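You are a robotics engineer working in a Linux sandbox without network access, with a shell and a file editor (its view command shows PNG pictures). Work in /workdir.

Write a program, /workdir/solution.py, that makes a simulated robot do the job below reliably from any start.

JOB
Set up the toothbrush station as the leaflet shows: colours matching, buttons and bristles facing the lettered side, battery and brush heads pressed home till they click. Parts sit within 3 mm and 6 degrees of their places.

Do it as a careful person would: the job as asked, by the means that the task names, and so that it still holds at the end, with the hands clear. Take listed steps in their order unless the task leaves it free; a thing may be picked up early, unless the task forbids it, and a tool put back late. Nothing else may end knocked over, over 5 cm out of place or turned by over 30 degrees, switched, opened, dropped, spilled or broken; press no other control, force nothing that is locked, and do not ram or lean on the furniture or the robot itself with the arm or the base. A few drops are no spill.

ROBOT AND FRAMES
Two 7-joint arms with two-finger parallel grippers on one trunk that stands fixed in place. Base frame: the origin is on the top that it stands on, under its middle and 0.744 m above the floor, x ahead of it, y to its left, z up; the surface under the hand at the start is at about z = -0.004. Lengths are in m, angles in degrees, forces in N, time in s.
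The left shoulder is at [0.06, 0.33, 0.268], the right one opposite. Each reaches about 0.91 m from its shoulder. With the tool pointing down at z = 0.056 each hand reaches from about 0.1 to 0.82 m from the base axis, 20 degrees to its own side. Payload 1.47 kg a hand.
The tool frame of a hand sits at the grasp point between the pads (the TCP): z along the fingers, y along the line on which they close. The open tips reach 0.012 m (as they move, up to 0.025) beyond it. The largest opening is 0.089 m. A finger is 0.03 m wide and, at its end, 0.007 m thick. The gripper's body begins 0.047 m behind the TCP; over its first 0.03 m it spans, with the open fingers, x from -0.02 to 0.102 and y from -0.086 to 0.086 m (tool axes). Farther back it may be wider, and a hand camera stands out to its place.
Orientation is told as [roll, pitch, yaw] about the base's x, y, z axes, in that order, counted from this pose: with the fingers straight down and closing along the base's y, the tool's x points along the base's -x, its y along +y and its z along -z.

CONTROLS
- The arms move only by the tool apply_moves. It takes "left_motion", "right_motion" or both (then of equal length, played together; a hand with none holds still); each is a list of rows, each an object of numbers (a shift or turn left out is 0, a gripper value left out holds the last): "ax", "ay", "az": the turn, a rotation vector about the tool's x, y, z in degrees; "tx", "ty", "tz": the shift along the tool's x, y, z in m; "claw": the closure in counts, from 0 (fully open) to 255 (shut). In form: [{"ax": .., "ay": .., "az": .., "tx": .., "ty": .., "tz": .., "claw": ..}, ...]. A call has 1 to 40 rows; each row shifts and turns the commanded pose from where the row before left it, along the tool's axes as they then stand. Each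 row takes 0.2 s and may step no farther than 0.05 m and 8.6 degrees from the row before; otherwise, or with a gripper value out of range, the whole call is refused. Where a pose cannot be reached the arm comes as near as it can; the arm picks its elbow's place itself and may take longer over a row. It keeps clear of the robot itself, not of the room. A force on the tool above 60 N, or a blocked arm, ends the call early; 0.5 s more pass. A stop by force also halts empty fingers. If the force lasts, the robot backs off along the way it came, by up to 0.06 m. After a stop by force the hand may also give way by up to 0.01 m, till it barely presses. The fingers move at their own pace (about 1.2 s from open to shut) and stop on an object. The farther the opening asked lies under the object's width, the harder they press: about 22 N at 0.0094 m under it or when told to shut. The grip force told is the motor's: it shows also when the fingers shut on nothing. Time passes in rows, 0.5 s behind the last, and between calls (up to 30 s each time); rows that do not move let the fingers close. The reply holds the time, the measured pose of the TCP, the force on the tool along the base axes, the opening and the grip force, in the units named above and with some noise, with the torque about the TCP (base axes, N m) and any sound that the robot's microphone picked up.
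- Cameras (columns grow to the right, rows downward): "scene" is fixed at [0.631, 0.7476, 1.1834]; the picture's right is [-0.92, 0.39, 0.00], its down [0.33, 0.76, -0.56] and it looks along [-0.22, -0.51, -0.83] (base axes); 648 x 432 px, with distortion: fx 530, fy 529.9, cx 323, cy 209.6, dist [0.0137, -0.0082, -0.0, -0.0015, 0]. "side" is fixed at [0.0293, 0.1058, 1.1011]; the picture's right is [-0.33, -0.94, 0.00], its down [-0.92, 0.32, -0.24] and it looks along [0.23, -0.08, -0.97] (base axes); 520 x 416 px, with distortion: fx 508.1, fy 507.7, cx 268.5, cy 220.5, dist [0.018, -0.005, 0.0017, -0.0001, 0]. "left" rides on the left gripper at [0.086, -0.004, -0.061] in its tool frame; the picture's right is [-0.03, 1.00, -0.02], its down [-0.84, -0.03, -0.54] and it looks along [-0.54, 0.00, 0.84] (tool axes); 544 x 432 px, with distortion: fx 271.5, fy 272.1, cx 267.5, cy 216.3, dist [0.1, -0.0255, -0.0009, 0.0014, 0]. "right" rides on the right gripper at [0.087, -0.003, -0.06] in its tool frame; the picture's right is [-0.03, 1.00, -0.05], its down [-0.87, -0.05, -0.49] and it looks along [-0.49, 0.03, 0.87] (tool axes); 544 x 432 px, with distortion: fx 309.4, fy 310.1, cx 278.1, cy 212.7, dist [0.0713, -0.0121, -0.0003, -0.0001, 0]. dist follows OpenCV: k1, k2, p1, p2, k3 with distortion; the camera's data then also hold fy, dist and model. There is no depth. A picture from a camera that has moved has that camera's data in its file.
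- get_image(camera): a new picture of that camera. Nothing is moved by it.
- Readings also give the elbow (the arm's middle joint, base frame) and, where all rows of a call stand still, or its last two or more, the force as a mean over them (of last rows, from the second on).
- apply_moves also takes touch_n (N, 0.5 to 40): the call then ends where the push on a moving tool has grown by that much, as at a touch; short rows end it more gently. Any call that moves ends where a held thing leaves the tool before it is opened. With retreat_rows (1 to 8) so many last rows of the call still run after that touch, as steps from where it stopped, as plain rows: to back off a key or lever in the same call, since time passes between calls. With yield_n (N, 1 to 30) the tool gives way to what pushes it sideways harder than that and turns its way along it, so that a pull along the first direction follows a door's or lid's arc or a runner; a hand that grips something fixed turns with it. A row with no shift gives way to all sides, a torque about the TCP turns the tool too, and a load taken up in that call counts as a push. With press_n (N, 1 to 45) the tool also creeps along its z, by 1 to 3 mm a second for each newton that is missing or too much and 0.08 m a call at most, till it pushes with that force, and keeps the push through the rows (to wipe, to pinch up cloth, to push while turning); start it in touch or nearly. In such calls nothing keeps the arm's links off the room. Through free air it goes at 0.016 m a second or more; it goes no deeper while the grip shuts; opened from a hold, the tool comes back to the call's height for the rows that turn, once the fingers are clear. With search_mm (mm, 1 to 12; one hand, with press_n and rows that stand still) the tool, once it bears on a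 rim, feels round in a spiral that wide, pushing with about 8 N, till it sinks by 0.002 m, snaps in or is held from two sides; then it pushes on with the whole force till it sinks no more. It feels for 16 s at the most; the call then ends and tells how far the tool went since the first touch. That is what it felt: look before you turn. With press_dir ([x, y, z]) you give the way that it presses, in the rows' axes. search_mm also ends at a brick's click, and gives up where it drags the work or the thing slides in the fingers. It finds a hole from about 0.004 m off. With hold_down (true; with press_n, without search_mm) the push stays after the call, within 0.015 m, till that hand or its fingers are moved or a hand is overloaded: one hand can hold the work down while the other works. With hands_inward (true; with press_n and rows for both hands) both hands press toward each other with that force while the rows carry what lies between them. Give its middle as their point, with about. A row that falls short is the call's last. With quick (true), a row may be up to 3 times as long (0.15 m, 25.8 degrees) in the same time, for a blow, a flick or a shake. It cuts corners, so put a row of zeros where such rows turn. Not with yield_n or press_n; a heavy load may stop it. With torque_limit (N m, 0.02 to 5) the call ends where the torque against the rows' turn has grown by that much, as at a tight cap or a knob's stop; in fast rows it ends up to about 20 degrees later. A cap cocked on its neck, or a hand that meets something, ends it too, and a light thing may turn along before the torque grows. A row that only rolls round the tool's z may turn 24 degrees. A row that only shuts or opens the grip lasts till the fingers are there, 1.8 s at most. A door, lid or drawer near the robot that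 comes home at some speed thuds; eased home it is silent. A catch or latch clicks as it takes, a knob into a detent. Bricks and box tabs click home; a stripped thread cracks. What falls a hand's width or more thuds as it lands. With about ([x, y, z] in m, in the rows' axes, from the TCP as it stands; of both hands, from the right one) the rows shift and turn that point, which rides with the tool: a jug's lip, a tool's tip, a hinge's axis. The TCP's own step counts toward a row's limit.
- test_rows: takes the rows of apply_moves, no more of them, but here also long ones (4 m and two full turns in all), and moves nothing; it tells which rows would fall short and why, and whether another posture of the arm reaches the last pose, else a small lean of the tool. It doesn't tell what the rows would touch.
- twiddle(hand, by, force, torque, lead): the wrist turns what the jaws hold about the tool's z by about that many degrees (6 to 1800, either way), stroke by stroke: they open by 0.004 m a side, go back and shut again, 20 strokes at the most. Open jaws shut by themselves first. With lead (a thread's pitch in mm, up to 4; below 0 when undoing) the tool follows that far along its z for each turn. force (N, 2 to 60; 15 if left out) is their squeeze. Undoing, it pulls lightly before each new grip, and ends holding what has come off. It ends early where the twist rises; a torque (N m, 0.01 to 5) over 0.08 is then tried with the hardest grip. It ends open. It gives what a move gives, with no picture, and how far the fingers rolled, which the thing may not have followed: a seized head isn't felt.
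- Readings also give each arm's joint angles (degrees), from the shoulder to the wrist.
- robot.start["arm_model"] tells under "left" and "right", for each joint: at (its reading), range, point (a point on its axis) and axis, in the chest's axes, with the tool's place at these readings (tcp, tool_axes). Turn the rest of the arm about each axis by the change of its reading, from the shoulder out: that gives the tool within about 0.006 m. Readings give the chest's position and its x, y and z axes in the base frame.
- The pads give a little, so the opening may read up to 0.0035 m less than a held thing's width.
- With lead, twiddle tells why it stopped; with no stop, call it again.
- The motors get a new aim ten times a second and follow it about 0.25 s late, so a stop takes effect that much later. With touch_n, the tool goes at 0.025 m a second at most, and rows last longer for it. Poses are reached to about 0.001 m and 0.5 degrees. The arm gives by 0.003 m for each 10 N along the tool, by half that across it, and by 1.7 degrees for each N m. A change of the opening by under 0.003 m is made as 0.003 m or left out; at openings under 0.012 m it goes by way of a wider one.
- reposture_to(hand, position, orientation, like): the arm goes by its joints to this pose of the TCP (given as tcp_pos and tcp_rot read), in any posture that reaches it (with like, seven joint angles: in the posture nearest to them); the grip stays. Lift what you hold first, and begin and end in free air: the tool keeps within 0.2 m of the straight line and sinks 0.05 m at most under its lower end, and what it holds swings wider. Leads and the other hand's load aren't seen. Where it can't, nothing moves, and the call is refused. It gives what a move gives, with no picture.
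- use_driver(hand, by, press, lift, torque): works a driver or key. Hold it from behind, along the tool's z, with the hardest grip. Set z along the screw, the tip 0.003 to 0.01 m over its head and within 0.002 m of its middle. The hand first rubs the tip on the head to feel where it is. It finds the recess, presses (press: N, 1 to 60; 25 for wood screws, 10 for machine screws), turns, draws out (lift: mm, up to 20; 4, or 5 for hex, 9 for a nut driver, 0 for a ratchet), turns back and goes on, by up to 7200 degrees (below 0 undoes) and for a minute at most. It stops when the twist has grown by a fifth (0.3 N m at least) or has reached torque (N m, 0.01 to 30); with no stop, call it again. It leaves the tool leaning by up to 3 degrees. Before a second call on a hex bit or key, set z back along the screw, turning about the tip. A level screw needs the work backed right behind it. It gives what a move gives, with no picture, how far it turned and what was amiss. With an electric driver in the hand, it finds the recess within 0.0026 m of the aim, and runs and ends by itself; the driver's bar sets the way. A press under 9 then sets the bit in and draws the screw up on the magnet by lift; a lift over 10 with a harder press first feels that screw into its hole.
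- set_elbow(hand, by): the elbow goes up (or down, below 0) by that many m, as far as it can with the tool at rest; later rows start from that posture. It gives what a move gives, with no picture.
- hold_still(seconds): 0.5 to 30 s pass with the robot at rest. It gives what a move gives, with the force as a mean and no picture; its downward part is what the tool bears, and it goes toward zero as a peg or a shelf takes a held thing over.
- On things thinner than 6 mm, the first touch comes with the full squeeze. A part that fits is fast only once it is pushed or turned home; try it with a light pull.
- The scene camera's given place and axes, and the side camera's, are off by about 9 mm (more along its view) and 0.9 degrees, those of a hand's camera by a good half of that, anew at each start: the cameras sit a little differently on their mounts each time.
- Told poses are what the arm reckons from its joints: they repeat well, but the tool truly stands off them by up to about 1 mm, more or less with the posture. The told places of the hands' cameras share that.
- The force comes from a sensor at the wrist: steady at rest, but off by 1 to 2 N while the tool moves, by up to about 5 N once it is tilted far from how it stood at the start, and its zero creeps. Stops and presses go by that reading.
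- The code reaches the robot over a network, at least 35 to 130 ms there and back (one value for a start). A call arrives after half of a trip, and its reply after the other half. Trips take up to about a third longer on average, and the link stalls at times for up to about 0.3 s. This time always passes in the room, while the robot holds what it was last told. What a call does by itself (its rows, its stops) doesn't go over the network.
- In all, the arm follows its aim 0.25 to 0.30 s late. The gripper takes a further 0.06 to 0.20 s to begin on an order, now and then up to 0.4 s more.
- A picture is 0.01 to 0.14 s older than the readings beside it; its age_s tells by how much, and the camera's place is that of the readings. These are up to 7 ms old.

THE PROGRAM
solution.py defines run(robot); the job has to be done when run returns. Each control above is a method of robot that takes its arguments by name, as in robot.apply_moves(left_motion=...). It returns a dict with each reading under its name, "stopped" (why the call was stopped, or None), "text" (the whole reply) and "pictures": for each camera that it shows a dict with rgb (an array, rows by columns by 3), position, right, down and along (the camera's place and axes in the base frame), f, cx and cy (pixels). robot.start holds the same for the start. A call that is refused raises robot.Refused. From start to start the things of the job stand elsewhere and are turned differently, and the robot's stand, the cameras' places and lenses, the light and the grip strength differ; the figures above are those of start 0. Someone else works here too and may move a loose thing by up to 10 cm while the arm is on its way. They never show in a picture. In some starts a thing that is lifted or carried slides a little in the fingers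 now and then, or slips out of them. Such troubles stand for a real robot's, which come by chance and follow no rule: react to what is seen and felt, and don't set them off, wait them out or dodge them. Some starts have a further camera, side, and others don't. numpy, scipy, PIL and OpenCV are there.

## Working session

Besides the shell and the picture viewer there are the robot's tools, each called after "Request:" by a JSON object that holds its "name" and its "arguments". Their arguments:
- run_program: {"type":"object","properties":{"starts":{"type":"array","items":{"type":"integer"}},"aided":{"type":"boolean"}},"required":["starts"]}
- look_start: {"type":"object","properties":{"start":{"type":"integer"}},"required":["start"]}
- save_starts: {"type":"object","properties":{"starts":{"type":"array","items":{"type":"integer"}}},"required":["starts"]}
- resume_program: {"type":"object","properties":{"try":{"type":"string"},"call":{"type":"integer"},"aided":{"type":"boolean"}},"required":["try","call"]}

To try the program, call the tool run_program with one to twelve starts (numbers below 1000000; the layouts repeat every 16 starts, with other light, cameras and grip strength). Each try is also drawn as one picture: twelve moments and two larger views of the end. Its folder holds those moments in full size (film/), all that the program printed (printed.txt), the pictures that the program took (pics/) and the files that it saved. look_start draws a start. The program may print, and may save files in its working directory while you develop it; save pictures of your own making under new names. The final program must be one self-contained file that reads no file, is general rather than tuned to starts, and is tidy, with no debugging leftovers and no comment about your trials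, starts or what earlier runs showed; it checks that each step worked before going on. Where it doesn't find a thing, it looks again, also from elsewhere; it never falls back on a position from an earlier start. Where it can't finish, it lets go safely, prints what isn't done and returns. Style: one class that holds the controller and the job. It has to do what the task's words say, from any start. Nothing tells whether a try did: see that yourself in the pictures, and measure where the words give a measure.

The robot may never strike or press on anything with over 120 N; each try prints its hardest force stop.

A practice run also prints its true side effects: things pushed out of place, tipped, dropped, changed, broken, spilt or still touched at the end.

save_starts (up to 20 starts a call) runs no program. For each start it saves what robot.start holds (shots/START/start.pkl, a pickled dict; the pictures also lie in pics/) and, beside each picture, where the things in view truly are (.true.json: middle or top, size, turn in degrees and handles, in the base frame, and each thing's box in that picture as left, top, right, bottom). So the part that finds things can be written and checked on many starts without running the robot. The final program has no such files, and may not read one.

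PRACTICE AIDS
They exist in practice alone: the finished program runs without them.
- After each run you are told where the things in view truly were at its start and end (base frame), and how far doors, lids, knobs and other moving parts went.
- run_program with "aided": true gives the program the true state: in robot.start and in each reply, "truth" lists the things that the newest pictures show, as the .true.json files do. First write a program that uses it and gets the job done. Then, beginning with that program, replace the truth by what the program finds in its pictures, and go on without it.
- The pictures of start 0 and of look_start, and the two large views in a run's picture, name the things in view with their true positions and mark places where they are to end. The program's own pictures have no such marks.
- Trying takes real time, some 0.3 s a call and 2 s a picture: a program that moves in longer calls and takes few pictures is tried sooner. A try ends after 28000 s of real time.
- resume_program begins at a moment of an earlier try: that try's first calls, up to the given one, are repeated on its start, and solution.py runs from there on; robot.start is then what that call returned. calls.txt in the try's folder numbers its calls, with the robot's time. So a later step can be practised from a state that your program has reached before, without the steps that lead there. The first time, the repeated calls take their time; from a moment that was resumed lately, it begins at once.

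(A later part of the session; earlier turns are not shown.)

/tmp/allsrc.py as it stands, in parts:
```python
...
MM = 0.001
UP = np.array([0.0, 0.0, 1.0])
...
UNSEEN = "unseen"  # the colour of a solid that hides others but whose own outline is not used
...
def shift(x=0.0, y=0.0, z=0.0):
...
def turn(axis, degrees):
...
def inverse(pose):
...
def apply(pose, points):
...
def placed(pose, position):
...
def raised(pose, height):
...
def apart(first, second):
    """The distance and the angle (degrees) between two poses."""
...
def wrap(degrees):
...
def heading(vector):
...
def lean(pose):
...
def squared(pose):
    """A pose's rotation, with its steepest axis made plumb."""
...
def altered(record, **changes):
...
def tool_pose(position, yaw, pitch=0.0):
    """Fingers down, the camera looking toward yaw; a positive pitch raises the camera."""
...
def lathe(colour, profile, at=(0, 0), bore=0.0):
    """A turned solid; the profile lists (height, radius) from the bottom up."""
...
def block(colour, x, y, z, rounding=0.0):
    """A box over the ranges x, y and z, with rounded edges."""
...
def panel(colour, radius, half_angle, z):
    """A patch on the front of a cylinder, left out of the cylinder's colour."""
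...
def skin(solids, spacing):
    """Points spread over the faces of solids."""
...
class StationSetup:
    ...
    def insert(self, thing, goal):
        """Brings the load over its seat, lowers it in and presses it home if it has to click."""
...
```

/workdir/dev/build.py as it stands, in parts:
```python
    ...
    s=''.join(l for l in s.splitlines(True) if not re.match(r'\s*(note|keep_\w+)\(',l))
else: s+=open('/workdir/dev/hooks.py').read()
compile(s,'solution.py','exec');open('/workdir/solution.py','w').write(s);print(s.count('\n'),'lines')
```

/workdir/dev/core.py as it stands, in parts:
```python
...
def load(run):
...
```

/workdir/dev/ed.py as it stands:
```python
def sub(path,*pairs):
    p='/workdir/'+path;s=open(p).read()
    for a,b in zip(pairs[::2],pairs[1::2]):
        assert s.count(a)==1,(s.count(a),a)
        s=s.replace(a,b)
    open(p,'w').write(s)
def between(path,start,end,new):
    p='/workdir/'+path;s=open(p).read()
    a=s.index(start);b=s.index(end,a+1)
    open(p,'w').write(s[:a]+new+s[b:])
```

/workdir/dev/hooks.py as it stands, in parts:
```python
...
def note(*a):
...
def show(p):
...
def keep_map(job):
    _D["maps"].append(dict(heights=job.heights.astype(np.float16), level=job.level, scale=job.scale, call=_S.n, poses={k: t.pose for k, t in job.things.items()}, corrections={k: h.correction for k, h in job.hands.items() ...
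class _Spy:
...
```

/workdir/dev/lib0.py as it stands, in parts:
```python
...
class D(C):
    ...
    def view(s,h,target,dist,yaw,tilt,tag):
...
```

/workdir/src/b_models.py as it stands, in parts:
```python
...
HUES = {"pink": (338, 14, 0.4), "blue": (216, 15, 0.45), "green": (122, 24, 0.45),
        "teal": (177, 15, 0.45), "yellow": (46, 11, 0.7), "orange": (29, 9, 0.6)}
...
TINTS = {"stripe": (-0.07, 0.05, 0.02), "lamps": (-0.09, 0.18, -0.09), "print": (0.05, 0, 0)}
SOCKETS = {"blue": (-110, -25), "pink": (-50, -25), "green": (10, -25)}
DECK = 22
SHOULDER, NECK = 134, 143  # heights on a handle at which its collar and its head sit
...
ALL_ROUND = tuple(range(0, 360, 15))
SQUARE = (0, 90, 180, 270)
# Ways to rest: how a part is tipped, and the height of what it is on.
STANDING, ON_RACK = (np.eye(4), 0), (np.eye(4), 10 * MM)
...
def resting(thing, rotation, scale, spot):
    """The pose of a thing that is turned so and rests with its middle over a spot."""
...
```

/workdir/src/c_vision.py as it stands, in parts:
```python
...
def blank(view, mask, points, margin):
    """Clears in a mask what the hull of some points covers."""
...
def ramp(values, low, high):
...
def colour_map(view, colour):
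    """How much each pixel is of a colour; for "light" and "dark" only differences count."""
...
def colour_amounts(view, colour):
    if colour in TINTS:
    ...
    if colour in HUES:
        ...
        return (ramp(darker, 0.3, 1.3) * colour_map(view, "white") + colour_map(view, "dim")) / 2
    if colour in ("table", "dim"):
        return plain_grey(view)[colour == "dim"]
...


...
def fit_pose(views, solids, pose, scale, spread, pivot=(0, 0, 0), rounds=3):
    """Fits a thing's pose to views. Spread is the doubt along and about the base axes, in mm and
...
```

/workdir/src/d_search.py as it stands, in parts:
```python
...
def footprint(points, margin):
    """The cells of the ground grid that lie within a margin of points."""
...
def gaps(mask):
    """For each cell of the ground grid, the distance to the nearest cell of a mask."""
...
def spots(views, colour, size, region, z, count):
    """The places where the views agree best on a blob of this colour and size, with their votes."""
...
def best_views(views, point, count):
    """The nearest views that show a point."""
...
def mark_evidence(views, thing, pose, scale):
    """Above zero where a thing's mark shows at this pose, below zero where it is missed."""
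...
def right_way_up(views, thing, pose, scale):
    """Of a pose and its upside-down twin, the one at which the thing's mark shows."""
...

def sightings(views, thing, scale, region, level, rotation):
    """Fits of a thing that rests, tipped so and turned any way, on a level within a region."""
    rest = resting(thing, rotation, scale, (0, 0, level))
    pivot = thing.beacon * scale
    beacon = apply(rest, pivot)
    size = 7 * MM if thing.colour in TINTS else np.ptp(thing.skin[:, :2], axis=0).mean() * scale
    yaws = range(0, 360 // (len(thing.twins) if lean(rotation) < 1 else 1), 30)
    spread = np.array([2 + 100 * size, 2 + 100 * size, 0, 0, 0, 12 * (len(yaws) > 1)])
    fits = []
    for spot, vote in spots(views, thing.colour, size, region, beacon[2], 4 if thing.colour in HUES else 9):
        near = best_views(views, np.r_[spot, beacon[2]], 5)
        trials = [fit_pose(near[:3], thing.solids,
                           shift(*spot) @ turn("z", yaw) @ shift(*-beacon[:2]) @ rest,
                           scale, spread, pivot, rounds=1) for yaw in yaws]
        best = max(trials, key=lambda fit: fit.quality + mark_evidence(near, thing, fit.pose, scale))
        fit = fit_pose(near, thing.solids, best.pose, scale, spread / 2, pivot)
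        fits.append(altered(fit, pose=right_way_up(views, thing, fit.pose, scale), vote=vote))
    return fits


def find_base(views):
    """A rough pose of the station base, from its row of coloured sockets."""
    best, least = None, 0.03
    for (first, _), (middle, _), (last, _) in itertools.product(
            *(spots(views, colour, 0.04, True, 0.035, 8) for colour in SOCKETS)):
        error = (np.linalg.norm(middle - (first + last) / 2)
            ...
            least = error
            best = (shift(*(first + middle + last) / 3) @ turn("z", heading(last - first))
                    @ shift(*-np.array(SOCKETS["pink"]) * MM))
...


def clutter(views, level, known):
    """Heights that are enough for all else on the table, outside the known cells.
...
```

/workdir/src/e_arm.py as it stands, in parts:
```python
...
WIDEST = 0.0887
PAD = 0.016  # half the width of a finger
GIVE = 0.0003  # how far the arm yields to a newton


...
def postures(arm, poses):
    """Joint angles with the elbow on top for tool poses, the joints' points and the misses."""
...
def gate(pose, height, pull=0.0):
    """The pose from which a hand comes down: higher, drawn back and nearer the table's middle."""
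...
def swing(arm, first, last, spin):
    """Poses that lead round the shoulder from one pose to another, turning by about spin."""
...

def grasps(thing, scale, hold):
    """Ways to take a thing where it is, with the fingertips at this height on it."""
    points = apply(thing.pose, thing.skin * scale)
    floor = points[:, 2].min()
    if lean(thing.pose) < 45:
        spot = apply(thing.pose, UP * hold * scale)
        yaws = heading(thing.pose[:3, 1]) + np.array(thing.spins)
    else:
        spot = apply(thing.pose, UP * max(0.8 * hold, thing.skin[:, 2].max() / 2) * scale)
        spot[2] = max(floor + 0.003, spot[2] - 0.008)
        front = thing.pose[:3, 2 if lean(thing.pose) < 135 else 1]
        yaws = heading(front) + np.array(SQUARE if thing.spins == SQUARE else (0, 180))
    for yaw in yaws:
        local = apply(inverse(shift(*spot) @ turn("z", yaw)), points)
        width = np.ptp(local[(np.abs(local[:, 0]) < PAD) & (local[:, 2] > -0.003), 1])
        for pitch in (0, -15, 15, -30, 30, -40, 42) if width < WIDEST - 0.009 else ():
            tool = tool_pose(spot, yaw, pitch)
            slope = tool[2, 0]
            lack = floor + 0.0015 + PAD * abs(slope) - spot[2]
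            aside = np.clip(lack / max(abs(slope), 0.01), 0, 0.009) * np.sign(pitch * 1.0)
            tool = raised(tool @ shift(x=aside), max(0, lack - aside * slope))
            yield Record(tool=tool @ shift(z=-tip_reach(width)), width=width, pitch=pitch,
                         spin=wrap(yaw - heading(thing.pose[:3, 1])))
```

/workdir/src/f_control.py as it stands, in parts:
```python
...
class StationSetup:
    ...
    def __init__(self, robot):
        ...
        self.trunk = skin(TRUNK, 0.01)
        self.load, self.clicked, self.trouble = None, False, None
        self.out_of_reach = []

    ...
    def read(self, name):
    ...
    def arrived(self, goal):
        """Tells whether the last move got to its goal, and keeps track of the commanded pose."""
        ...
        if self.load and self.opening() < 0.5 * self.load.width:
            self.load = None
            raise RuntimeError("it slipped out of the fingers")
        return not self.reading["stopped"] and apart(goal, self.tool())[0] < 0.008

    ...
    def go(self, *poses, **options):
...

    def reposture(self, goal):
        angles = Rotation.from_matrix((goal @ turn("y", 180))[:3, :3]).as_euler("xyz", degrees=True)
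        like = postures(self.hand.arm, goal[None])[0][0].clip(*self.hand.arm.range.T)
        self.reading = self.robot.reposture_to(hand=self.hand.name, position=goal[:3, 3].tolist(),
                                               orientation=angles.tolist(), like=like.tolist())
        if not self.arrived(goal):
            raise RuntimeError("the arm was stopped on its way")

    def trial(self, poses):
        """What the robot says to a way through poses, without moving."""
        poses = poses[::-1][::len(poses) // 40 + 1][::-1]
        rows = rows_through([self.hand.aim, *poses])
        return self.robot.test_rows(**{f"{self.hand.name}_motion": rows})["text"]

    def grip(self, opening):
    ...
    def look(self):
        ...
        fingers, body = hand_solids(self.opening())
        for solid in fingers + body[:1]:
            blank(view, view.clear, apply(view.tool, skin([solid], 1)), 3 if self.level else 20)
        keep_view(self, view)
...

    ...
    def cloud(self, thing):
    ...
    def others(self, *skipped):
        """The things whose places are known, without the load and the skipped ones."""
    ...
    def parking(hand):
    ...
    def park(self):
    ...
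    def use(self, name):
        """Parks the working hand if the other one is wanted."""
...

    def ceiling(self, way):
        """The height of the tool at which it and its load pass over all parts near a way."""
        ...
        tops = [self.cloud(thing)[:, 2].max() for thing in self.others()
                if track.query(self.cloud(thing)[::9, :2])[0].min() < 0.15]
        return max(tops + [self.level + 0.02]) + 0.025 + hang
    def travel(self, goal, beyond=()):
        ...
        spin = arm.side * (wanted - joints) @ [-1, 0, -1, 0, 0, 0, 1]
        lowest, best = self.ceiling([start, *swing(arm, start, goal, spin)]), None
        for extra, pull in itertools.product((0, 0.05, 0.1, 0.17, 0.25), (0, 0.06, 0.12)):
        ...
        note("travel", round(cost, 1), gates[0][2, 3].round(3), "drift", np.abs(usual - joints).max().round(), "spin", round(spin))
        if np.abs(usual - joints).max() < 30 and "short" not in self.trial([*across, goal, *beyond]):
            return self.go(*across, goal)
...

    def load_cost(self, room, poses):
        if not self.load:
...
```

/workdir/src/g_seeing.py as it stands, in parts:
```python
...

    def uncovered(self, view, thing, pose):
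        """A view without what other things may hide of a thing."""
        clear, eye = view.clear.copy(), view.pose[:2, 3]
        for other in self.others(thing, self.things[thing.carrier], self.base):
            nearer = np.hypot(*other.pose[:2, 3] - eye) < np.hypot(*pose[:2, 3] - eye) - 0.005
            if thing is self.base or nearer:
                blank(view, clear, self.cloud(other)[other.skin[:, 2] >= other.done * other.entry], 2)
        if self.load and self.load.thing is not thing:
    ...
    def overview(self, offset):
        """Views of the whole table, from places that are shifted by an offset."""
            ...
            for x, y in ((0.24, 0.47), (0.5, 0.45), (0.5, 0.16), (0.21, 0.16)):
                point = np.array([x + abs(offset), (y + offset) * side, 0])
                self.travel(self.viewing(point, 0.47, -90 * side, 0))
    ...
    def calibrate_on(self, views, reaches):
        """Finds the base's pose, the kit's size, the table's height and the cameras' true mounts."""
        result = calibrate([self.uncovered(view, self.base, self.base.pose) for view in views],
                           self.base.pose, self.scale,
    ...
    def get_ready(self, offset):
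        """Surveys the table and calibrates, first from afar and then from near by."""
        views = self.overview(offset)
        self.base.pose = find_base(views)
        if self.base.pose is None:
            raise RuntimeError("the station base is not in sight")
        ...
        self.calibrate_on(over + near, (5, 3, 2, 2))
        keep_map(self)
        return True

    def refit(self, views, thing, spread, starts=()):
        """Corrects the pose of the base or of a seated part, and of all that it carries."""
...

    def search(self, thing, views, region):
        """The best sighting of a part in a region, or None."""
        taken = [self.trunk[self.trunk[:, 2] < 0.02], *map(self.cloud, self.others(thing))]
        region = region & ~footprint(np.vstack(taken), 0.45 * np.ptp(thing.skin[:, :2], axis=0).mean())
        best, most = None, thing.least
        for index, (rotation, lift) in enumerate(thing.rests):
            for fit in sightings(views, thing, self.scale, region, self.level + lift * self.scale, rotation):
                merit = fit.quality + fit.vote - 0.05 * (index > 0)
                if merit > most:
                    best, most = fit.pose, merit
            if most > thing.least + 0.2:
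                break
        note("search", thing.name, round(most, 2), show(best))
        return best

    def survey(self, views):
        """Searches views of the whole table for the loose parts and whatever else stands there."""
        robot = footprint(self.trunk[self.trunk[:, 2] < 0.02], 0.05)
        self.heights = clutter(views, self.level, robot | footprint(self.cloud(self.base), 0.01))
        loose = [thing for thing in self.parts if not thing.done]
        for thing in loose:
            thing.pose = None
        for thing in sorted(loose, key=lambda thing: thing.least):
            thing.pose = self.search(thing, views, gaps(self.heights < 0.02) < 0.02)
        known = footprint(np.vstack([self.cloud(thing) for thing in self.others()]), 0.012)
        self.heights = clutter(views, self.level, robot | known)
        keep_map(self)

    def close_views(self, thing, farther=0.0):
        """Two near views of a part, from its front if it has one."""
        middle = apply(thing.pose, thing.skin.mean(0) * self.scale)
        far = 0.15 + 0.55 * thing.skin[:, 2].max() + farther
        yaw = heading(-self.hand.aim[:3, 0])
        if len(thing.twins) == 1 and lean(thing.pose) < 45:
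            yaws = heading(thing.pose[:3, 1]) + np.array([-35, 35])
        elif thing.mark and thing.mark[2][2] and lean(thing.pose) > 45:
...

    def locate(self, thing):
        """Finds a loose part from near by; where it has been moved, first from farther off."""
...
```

```bash
cd /workdir && cp -r src /tmp/src_010 && cat > /tmp/e.py <<'E'
import sys; sys.path.insert(0,'/workdir/dev')
from ed import *
between('src/b_models.py','# Ways to rest','TRUNK =','''# How a part may be tipped when it rests: on its foot, its back, a side, its front, the other side.
RESTS = [np.eye(4), *(turn("x", -90) @ turn("z", roll) for roll in SQUARE)]
LEDGES = (DECK, 34, 45)  # heights on the station on which a fallen part may come to rest


def part(name, solids, beacons, seat, entry, holds, **traits):
    """Describes a part.

    beacons: colours by which it is spotted, with their y and z. seat: its place on its carrier.
    entry: how far it goes in, and how near to the end it has passed all rims.
    holds: heights for the fingertips, the best first. spins: the sides from which it can be taken.
    twins: the turns that leave it the same. mark: a colour, points and their normal, which tell
    its front or top. lifts: heights of what it may stand on. least: what a sighting must score.
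    """
    usual = dict(carrier="base", spins=ALL_ROUND, twins=ALL_ROUND, mark=None, clicks=False,
                 rests=RESTS[:2], lifts=(0,), least=0.72)
    return Record(name=name, solids=solids, skin=skin(solids, 4 * MM), seat=np.array(seat) * MM,
                  beacons=[(colour, np.array([0, y, z]) * MM) for colour, y, z in beacons],
                  entry=entry[0] * MM, inside=entry[1] * MM, holds=np.array(holds) * MM,
                  pose=None, done=False, clicked=False, missed=[], **{**usual, **traits})


def patch(x, y, z):
    return skin([block(UNSEEN, x, y, z)], 1.5 * MM)


def make_parts():
    """The parts in the leaflet's order."""
    parts = [
        part("battery", [block("dark", (-34.7, 34.7), (-10.7, 10.7), (0, 34), 1.6)], [("black", 0, 17)],
             (-80, 44, DECK), (12, 9), [20, 24], spins=SQUARE, twins=(0, 180), clicks=True, least=0.88,
             rests=RESTS[:3], mark=("lamps", patch((-16, 16), (-3, 3), (34, 34)), (0, 0, 1))),
        part("timer", [lathe("orange", [(0, 11.3), (7.9, 11.3)]),
                       lathe(UNSEEN, [(7.9, 10), (70.7, 10)]),
                       lathe("orange", [(70.7, 11.3), (78.4, 11.3)])], [("orange", 0, 76)],
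             (115, 42, DECK), (11, 6), [56], mark=("orange", patch((0, 0), (0, 0), (15, 19)), (0, -1, 0))),
        part("floss", [block("teal", (-19.3, 19.3), (-7.6, 7.6), (0, 45.4), 3.3)], [("teal", 0, 28)],
             (45, 44, DECK), (12, 6.5), [23, 28], spins=SQUARE, twins=(0, 180), rests=RESTS[:3],
             mark=("print", patch((-12, 12), (-8, -8), (27, 30)), (0, -1, 0))),
        part("cup", [lathe("any", [(0, 23), (74.3, 28)])], [("yellow", 0, 50)],
             (90, -22, DECK), (7, 4), [54], rests=RESTS[:2] + [turn("x", 180)], least=0.85)]
    for colour, at in SOCKETS.items():
        solids = [lathe(colour, [(0, 13.3), (105, 13.25), (118, 12.6), (128, 11.2), (SHOULDER, 9.5)]),
                  panel(colour, 13.6, 42.3, (24, 112)),
                  lathe("any", [(SHOULDER, 5.3), (NECK, 5.3)]),
                  lathe("any", [(NECK, 2.3), (161, 2.3), (162.4, 1.2)])]
        parts.append(part(f"{colour} handle", solids, [(colour, 0, 120)], (*at, DECK), (23, 12), [96, 102],
                          twins=(0,), rests=RESTS,
                          mark=("white", patch((-5, 5), (-13, -13), (95, 100)), (0, -1, 0))))
    for colour in SOCKETS:
        parts.append(part(f"{colour} collar", [lathe(colour, [(0, 9.3), (7.8, 9.3)], bore=6.1)],
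                          [(colour, 0, 5)], (0, 0, SHOULDER), (28, 5), [2], carrier=f"{colour} handle"))
    for colour in SOCKETS:
        solids = [lathe("any", [(0, 6.8), (20, 6.8), (38, 4.4), (58, 3.4)]),
                  block("any", (-5.4, 5.4), (-2.5, 2.5), (58, 81), 1.5),
                  block("any", (-4.3, 4.3), (-10.5, -2.5), (60, 78), 1),
                  block("stripe", (-1.2, 1.2), (-10.8, -10.4), (60, 78))]
        parts.append(part(f"{colour} handle's head", solids, [("stripe", -7, 76), ("pale", 0, 12)],
                          (0, 0, NECK), (19, 15.5), [57, 71], carrier=f"{colour} handle", spins=(0, 180),
                          twins=(0,), clicks=True, least=0.85, rests=RESTS, lifts=(10, 0)))
    return parts


''')
sub('src/c_vision.py','''    if colour in ("table", "dim"):''','''    if colour == "pale":
        lighter = cv2.morphologyEx(colour_map(view, "light"), cv2.MORPH_TOPHAT, np.ones((31, 31)))
        return ramp(lighter, 0.7, 4) * colour_map(view, "white")
    if colour in ("table", "dim"):''')
between('src/d_search.py','def sightings(','def find_base','''def sightings(views, thing, scale, region, level, rotation):
    """Fits of a thing that rests, tipped so and turned any way, on a level within a region."""
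    rest = resting(thing, rotation, scale, (0, 0, level))
    yaws = range(0, 360 // (len(thing.twins) if abs(rotation[2, 2]) > 0.5 else 1), 30)
    for colour, point in thing.beacons[:1] if lean(rotation) < 45 else thing.beacons:
        pivot = point * scale
        beacon = apply(rest, pivot)
        size = 7 * MM if colour in TINTS else np.ptp(thing.skin[:, :2], axis=0).mean() * scale
        spread = np.array([2 + 100 * size, 2 + 100 * size, 0, 0, 0, 12 * (len(yaws) > 1)])
        for spot, vote in spots(views, colour, size, region, beacon[2], 4 if colour in HUES else 7):
            near = best_views(views, np.r_[spot, beacon[2]], 5)
            trials = [fit_pose(near[:3], thing.solids,
                               shift(*spot) @ turn("z", yaw) @ shift(*-beacon[:2]) @ rest,
                               scale, spread, pivot, rounds=1) for yaw in yaws]
            best = max(trials, key=lambda fit: fit.quality + mark_evidence(near, thing, fit.pose, scale))
            fit = fit_pose(near, thing.solids, best.pose, scale, spread / 2, pivot)
            if lean(rotation) > 45:
                aslant = fit_pose(near, thing.solids, fit.pose, scale, (2, 2, 4, 7, 7, 3), pivot)
                fit = aslant if aslant.quality > fit.quality + 0.12 else fit
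            yield altered(fit, pose=right_way_up(views, thing, fit.pose, scale), vote=vote)


''')
sub('src/d_search.py','def find_base(views):','def find_base(views, level):','0.04, True, 0.035, 8)','0.04, True, level + 0.035, 8)',
'shift(*(first + middle + last) / 3) @','shift(*(first + middle + last) / 3, level) @')

between('src/e_arm.py','def grasps(','''            yield Record(tool=tool @ shift(z=-tip''','''def grasps(thing, scale, hold):
    """Ways to take a thing where it is, with the fingertips at this height on it."""
    pose = placed(squared(thing.pose), thing.pose[:3, 3])
    points, spot = apply(pose, thing.skin * scale), apply(pose, UP * hold * scale)
    floor = points[:, 2].min()
    if lean(pose) < 45 or lean(pose) > 135:
        yaws = heading(pose[:3, 1]) + np.array(thing.spins)
    else:
        spot[2] = max(floor + 0.003, spot[2] - 0.008)
        yaws = heading(pose[:3, 2]) + np.array(SQUARE if thing.spins == SQUARE else (0, 180))
    for yaw in yaws:
        local = apply(inverse(shift(*spot) @ turn("z", yaw)), points)
        width = np.ptp(local[(np.abs(local[:, 0]) < PAD) & (local[:, 2] > -0.003), 1])
        for pitch in (0, -15, 15, -30, 30, -40, 42) if width < WIDEST - 0.009 else ():
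            tool = tool_pose(spot, yaw, pitch)
            slope = tool[2, 0]
            lack = floor + 0.0015 + PAD * abs(slope) - spot[2]
            aside = np.clip(lack / max(abs(slope), 0.01), 0, 0.009) * np.sign(pitch * 1.0)
            tool = thing.pose @ inverse(pose) @ raised(tool @ shift(x=aside), max(0, lack - aside * slope))
''')
sub('src/e_arm.py','spin=wrap(yaw - heading(thing.pose[:3, 1])))','spin=wrap(yaw - heading(pose[:3, 1])), hold=hold)',
'GIVE = 0.0003  # how far the arm yields to a newton\n','''GIVE = 0.0003  # how far the arm yields to a newton, at least
FIRM = 48  # the hardest press, in newtons
# Where a part is tried that meets a rim: along and across the fingers, in mm.
PECKS = (((0, 0), (-1.3, 0), (1.3, 0), (0, -1.2), (0, 1.2)),
         ((0, 0), (-1.2, -1.1), (1.2, 1.1), (-1.2, 1.1), (1.2, -1.1), (-2.6, 0), (2.6, 0)))
''')

sub('src/f_control.py','''        self.load, self.clicked, self.trouble = None, False, None
''','''        self.load = self.dropped = self.trouble = None
        self.ready = self.clicked = self.upset = False
''','''            self.load = None
            raise RuntimeError("it slipped out of the fingers")''','''            self.dropped, self.load = self.load.thing, None
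            self.dropped.pose = shift(*self.tool()[:2, 3], self.level)
            raise RuntimeError(f"the {self.dropped.name} slipped out of the fingers")''',
'''        for solid in fingers + body[:1]:
            blank(view, view.clear, apply(view.tool, skin([solid], 1)), 3 if self.level else 20)''',
'''        calibrated = self.hand.correction[:3, 3].any()
        for solid in fingers + body[:1]:
            blank(view, view.clear, apply(view.tool, skin([solid], 1)), 3 if calibrated else 20)''',
'def ceiling(self, way):','def ceiling(self, way, margin):','[0].min() < 0.15]','[0].min() < margin]',
'self.ceiling([start, *swing(arm, start, goal, spin)]), None','self.ceiling([start, *swing(arm, start, goal, spin)], 0.15), None')
between('src/f_control.py','        if np.abs(usual - joints).max() < 30','    def load_cost','''        strayed = np.abs(usual - joints).max() > (55 if self.load else 30)
        if not strayed and "short" not in self.trial([*across, goal, *beyond]):
            self.go(*across, goal)
            return
        height = min(self.ceiling(across, 0.25), 0.3)
        first, middle, last = (raised(pose, 0.05 + max(0, height - pose[2, 3]))
                               for pose in (gates[0], across[len(across) // 2], gates[1]))
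        self.go(gates[0], first)
        there = self.reposture(last) or (self.reposture(middle) and self.reposture(last))
        if not there or "short" in self.trial([gates[1], goal, *beyond]):
            self.out_of_reach.append([goal, *beyond][-1])
            raise RuntimeError("the arm does not reach its goal")
        self.go(gates[1], goal)

''')
between('src/f_control.py','    def reposture(','    def trial(','''    def reposture(self, goal):
        """Goes by the joints to a pose, with the elbow on top; tells whether there was a way."""
        angles = Rotation.from_matrix((goal @ turn("y", 180))[:3, :3]).as_euler("xyz", degrees=True)
        like = postures(self.hand.arm, goal[None])[0][0].clip(*self.hand.arm.range.T)
        try:
            self.reading = self.robot.reposture_to(hand=self.hand.name, position=goal[:3, 3].tolist(),
                                                   orientation=angles.tolist(), like=like.tolist())
        except self.robot.Refused:
            return False
        if not self.arrived(goal):
            raise RuntimeError("the arm was stopped on its way")
        return True

''')

sub('src/g_seeing.py','''    def uncovered(self, view, thing, pose):
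        """A view without what other things may hide of a thing."""
        clear, eye = view.clear.copy(), view.pose[:2, 3]
        for other in self.others(thing, self.things[thing.carrier], self.base):
            nearer = np.hypot(*other.pose[:2, 3] - eye) < np.hypot(*pose[:2, 3] - eye) - 0.005
            if thing is self.base or nearer:
''','''    def uncovered(self, view, thing, pose=None):
        """A view without the other parts: all of them, or those that may hide a part at a pose."""
        clear, eye = view.clear.copy(), view.pose[:2, 3]
        for other in self.others(thing, self.base):
            if pose is None or thing is self.base or (
                    other.name != thing.carrier
                    and np.hypot(*other.pose[:2, 3] - eye) < np.hypot(*pose[:2, 3] - eye) - 0.005):
''','self.uncovered(view, self.base, self.base.pose) for','self.uncovered(view, self.base) for',
'x + abs(offset), (y','x + abs(offset) / 2, (y',
'''        views = self.overview(offset)
        self.base.pose = find_base(views)
''','''        for self.hand in sorted(self.hands.values(), key=lambda hand: -hand.aim[1, 3] * hand.arm.side):
            self.go(gate(self.hand.aim, 0.4))
            if not self.reposture(self.parking(self.hand)):
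                self.park()
        views = self.overview(offset)
        self.base.pose = find_base(views, self.level)
''','''        keep_map(self)
        return True
''','''        self.ready = True
        keep_map(self)
''')
between('src/g_seeing.py','    def search(','    def close_views','''    def search(self, thing, views, region):
        """The pose of the best sighting of a part in a region, on the table or the station, or None."""
        taken = [self.trunk[self.trunk[:, 2] < 0.02], *map(self.cloud, self.others(thing, self.base))]
        margin = 0.45 * np.ptp(thing.skin[:, :2], axis=0).min()
        region = region & (gaps(self.heights < 0.02) < 0.02) & ~footprint(np.vstack(taken), margin)
        station = gaps(footprint(self.cloud(self.base), 0.004))
        places = [(views, region & (station > 0), lift) for lift in thing.lifts]
        if self.ready and (region & (station == 0)).any():
            bare = [self.uncovered(view, thing) for view in views]
            places += [(bare, region & (station < 0.03), lift) for lift in LEDGES]
        best, most = None, thing.least
        for seen, area, lift in places:
            for rotation in thing.rests:
                for fit in sightings(seen, thing, self.scale, area, self.level + lift * MM * self.scale, rotation):
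                    merit = fit.quality + fit.vote - 0.04 * (lean(rotation) > 45) - 0.05 * (lift in LEDGES)
                    if merit > most:
                        best, most = fit.pose, merit
                if most > thing.least + 0.3 and thing.spins != SQUARE:
                    break
            if most > thing.least + 0.2:
                break
        note("search", thing.name, [v.index for v in views], round(most, 2), show(best))
        return best

    def survey(self, views):
        """Searches views of the whole table for the missing parts and whatever else stands there."""
        robot = footprint(self.trunk[self.trunk[:, 2] < 0.02], 0.05)
        self.heights = clutter(views, self.level, robot | footprint(self.cloud(self.base), 0.01))
        for thing in sorted(self.parts, key=lambda thing: thing.least):
            thing.pose = self.search(thing, views, True)
        known = footprint(np.vstack([self.cloud(thing) for thing in self.others()]), 0.012)
        self.heights = clutter(views, self.level, robot | known)
        keep_map(self)

''')
s=open('/workdir/src/g_seeing.py').read();s=s[:s.index('    def locate(')].replace('the missing parts and','the parts and')+'''    def check_neighbours(self, views, thing):
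        """Searches anew for other loose parts that some views do not show where they were."""
        for other in self.others(thing):
            if not other.done and apart(other.pose, thing.pose)[0] < 0.2:
                fit = self.fit(views, other, other.pose, (2, 2, 0, 0, 0, 0))
                if fit.share > 0.8 and fit.quality < 0.25:
                    found = self.search(other, views, footprint(self.cloud(other), 0.15))
                    other.pose = other.pose if found is None else found

    def close_in(self, thing):
        """Finds a loose part from near by; where it has been moved, first from farther off."""
        farther = 0.0
        for _ in range(7):
            if abs(thing.pose[1, 3]) > 0.1:
                self.use("left" if thing.pose[1, 3] > 0 else "right")
            before, views = self.cloud(thing), self.close_views(thing, farther)
            found = self.search(thing, views, footprint(before, 0.15 + farther / 2))
            if found is None:
                farther += 0.1
                if farther > 0.25:
                    break
                continue
            thing.pose = found
            if not farther and np.hypot(*(self.cloud(thing) - before).mean(0)[:2]) < 0.03:
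                self.check_neighbours(views, thing)
                return True
            farther = 0.0
        return False

    def locate(self, thing, offset=0.0):
        """Finds a loose part near where it was, or else anywhere on the table."""
        if thing.pose is not None and self.close_in(thing):
            return
        views = self.overview(offset)
        self.refit(views, self.base, (6, 6, 0, 0, 0, 3), [find_base(views, self.level)])
        thing.pose = self.search(thing, views, ~footprint(np.reshape(thing.missed, (-1, 3)), 0.03))
        if thing.pose is not None:
            if self.close_in(thing):
                return
            thing.missed.append(self.cloud(thing).mean(0))
        thing.pose = None
        raise RuntimeError(f"the {thing.name} is not in sight")

'''
open('/workdir/src/g_seeing.py','w').write(s)
sub('dev/hooks.py','call=_S.n, poses=','call=_S.n, done=[k for k, t in job.things.items() if t.done], poses=')
E
python /tmp/e.py && python dev/build.py
```

```text
1658 lines
```

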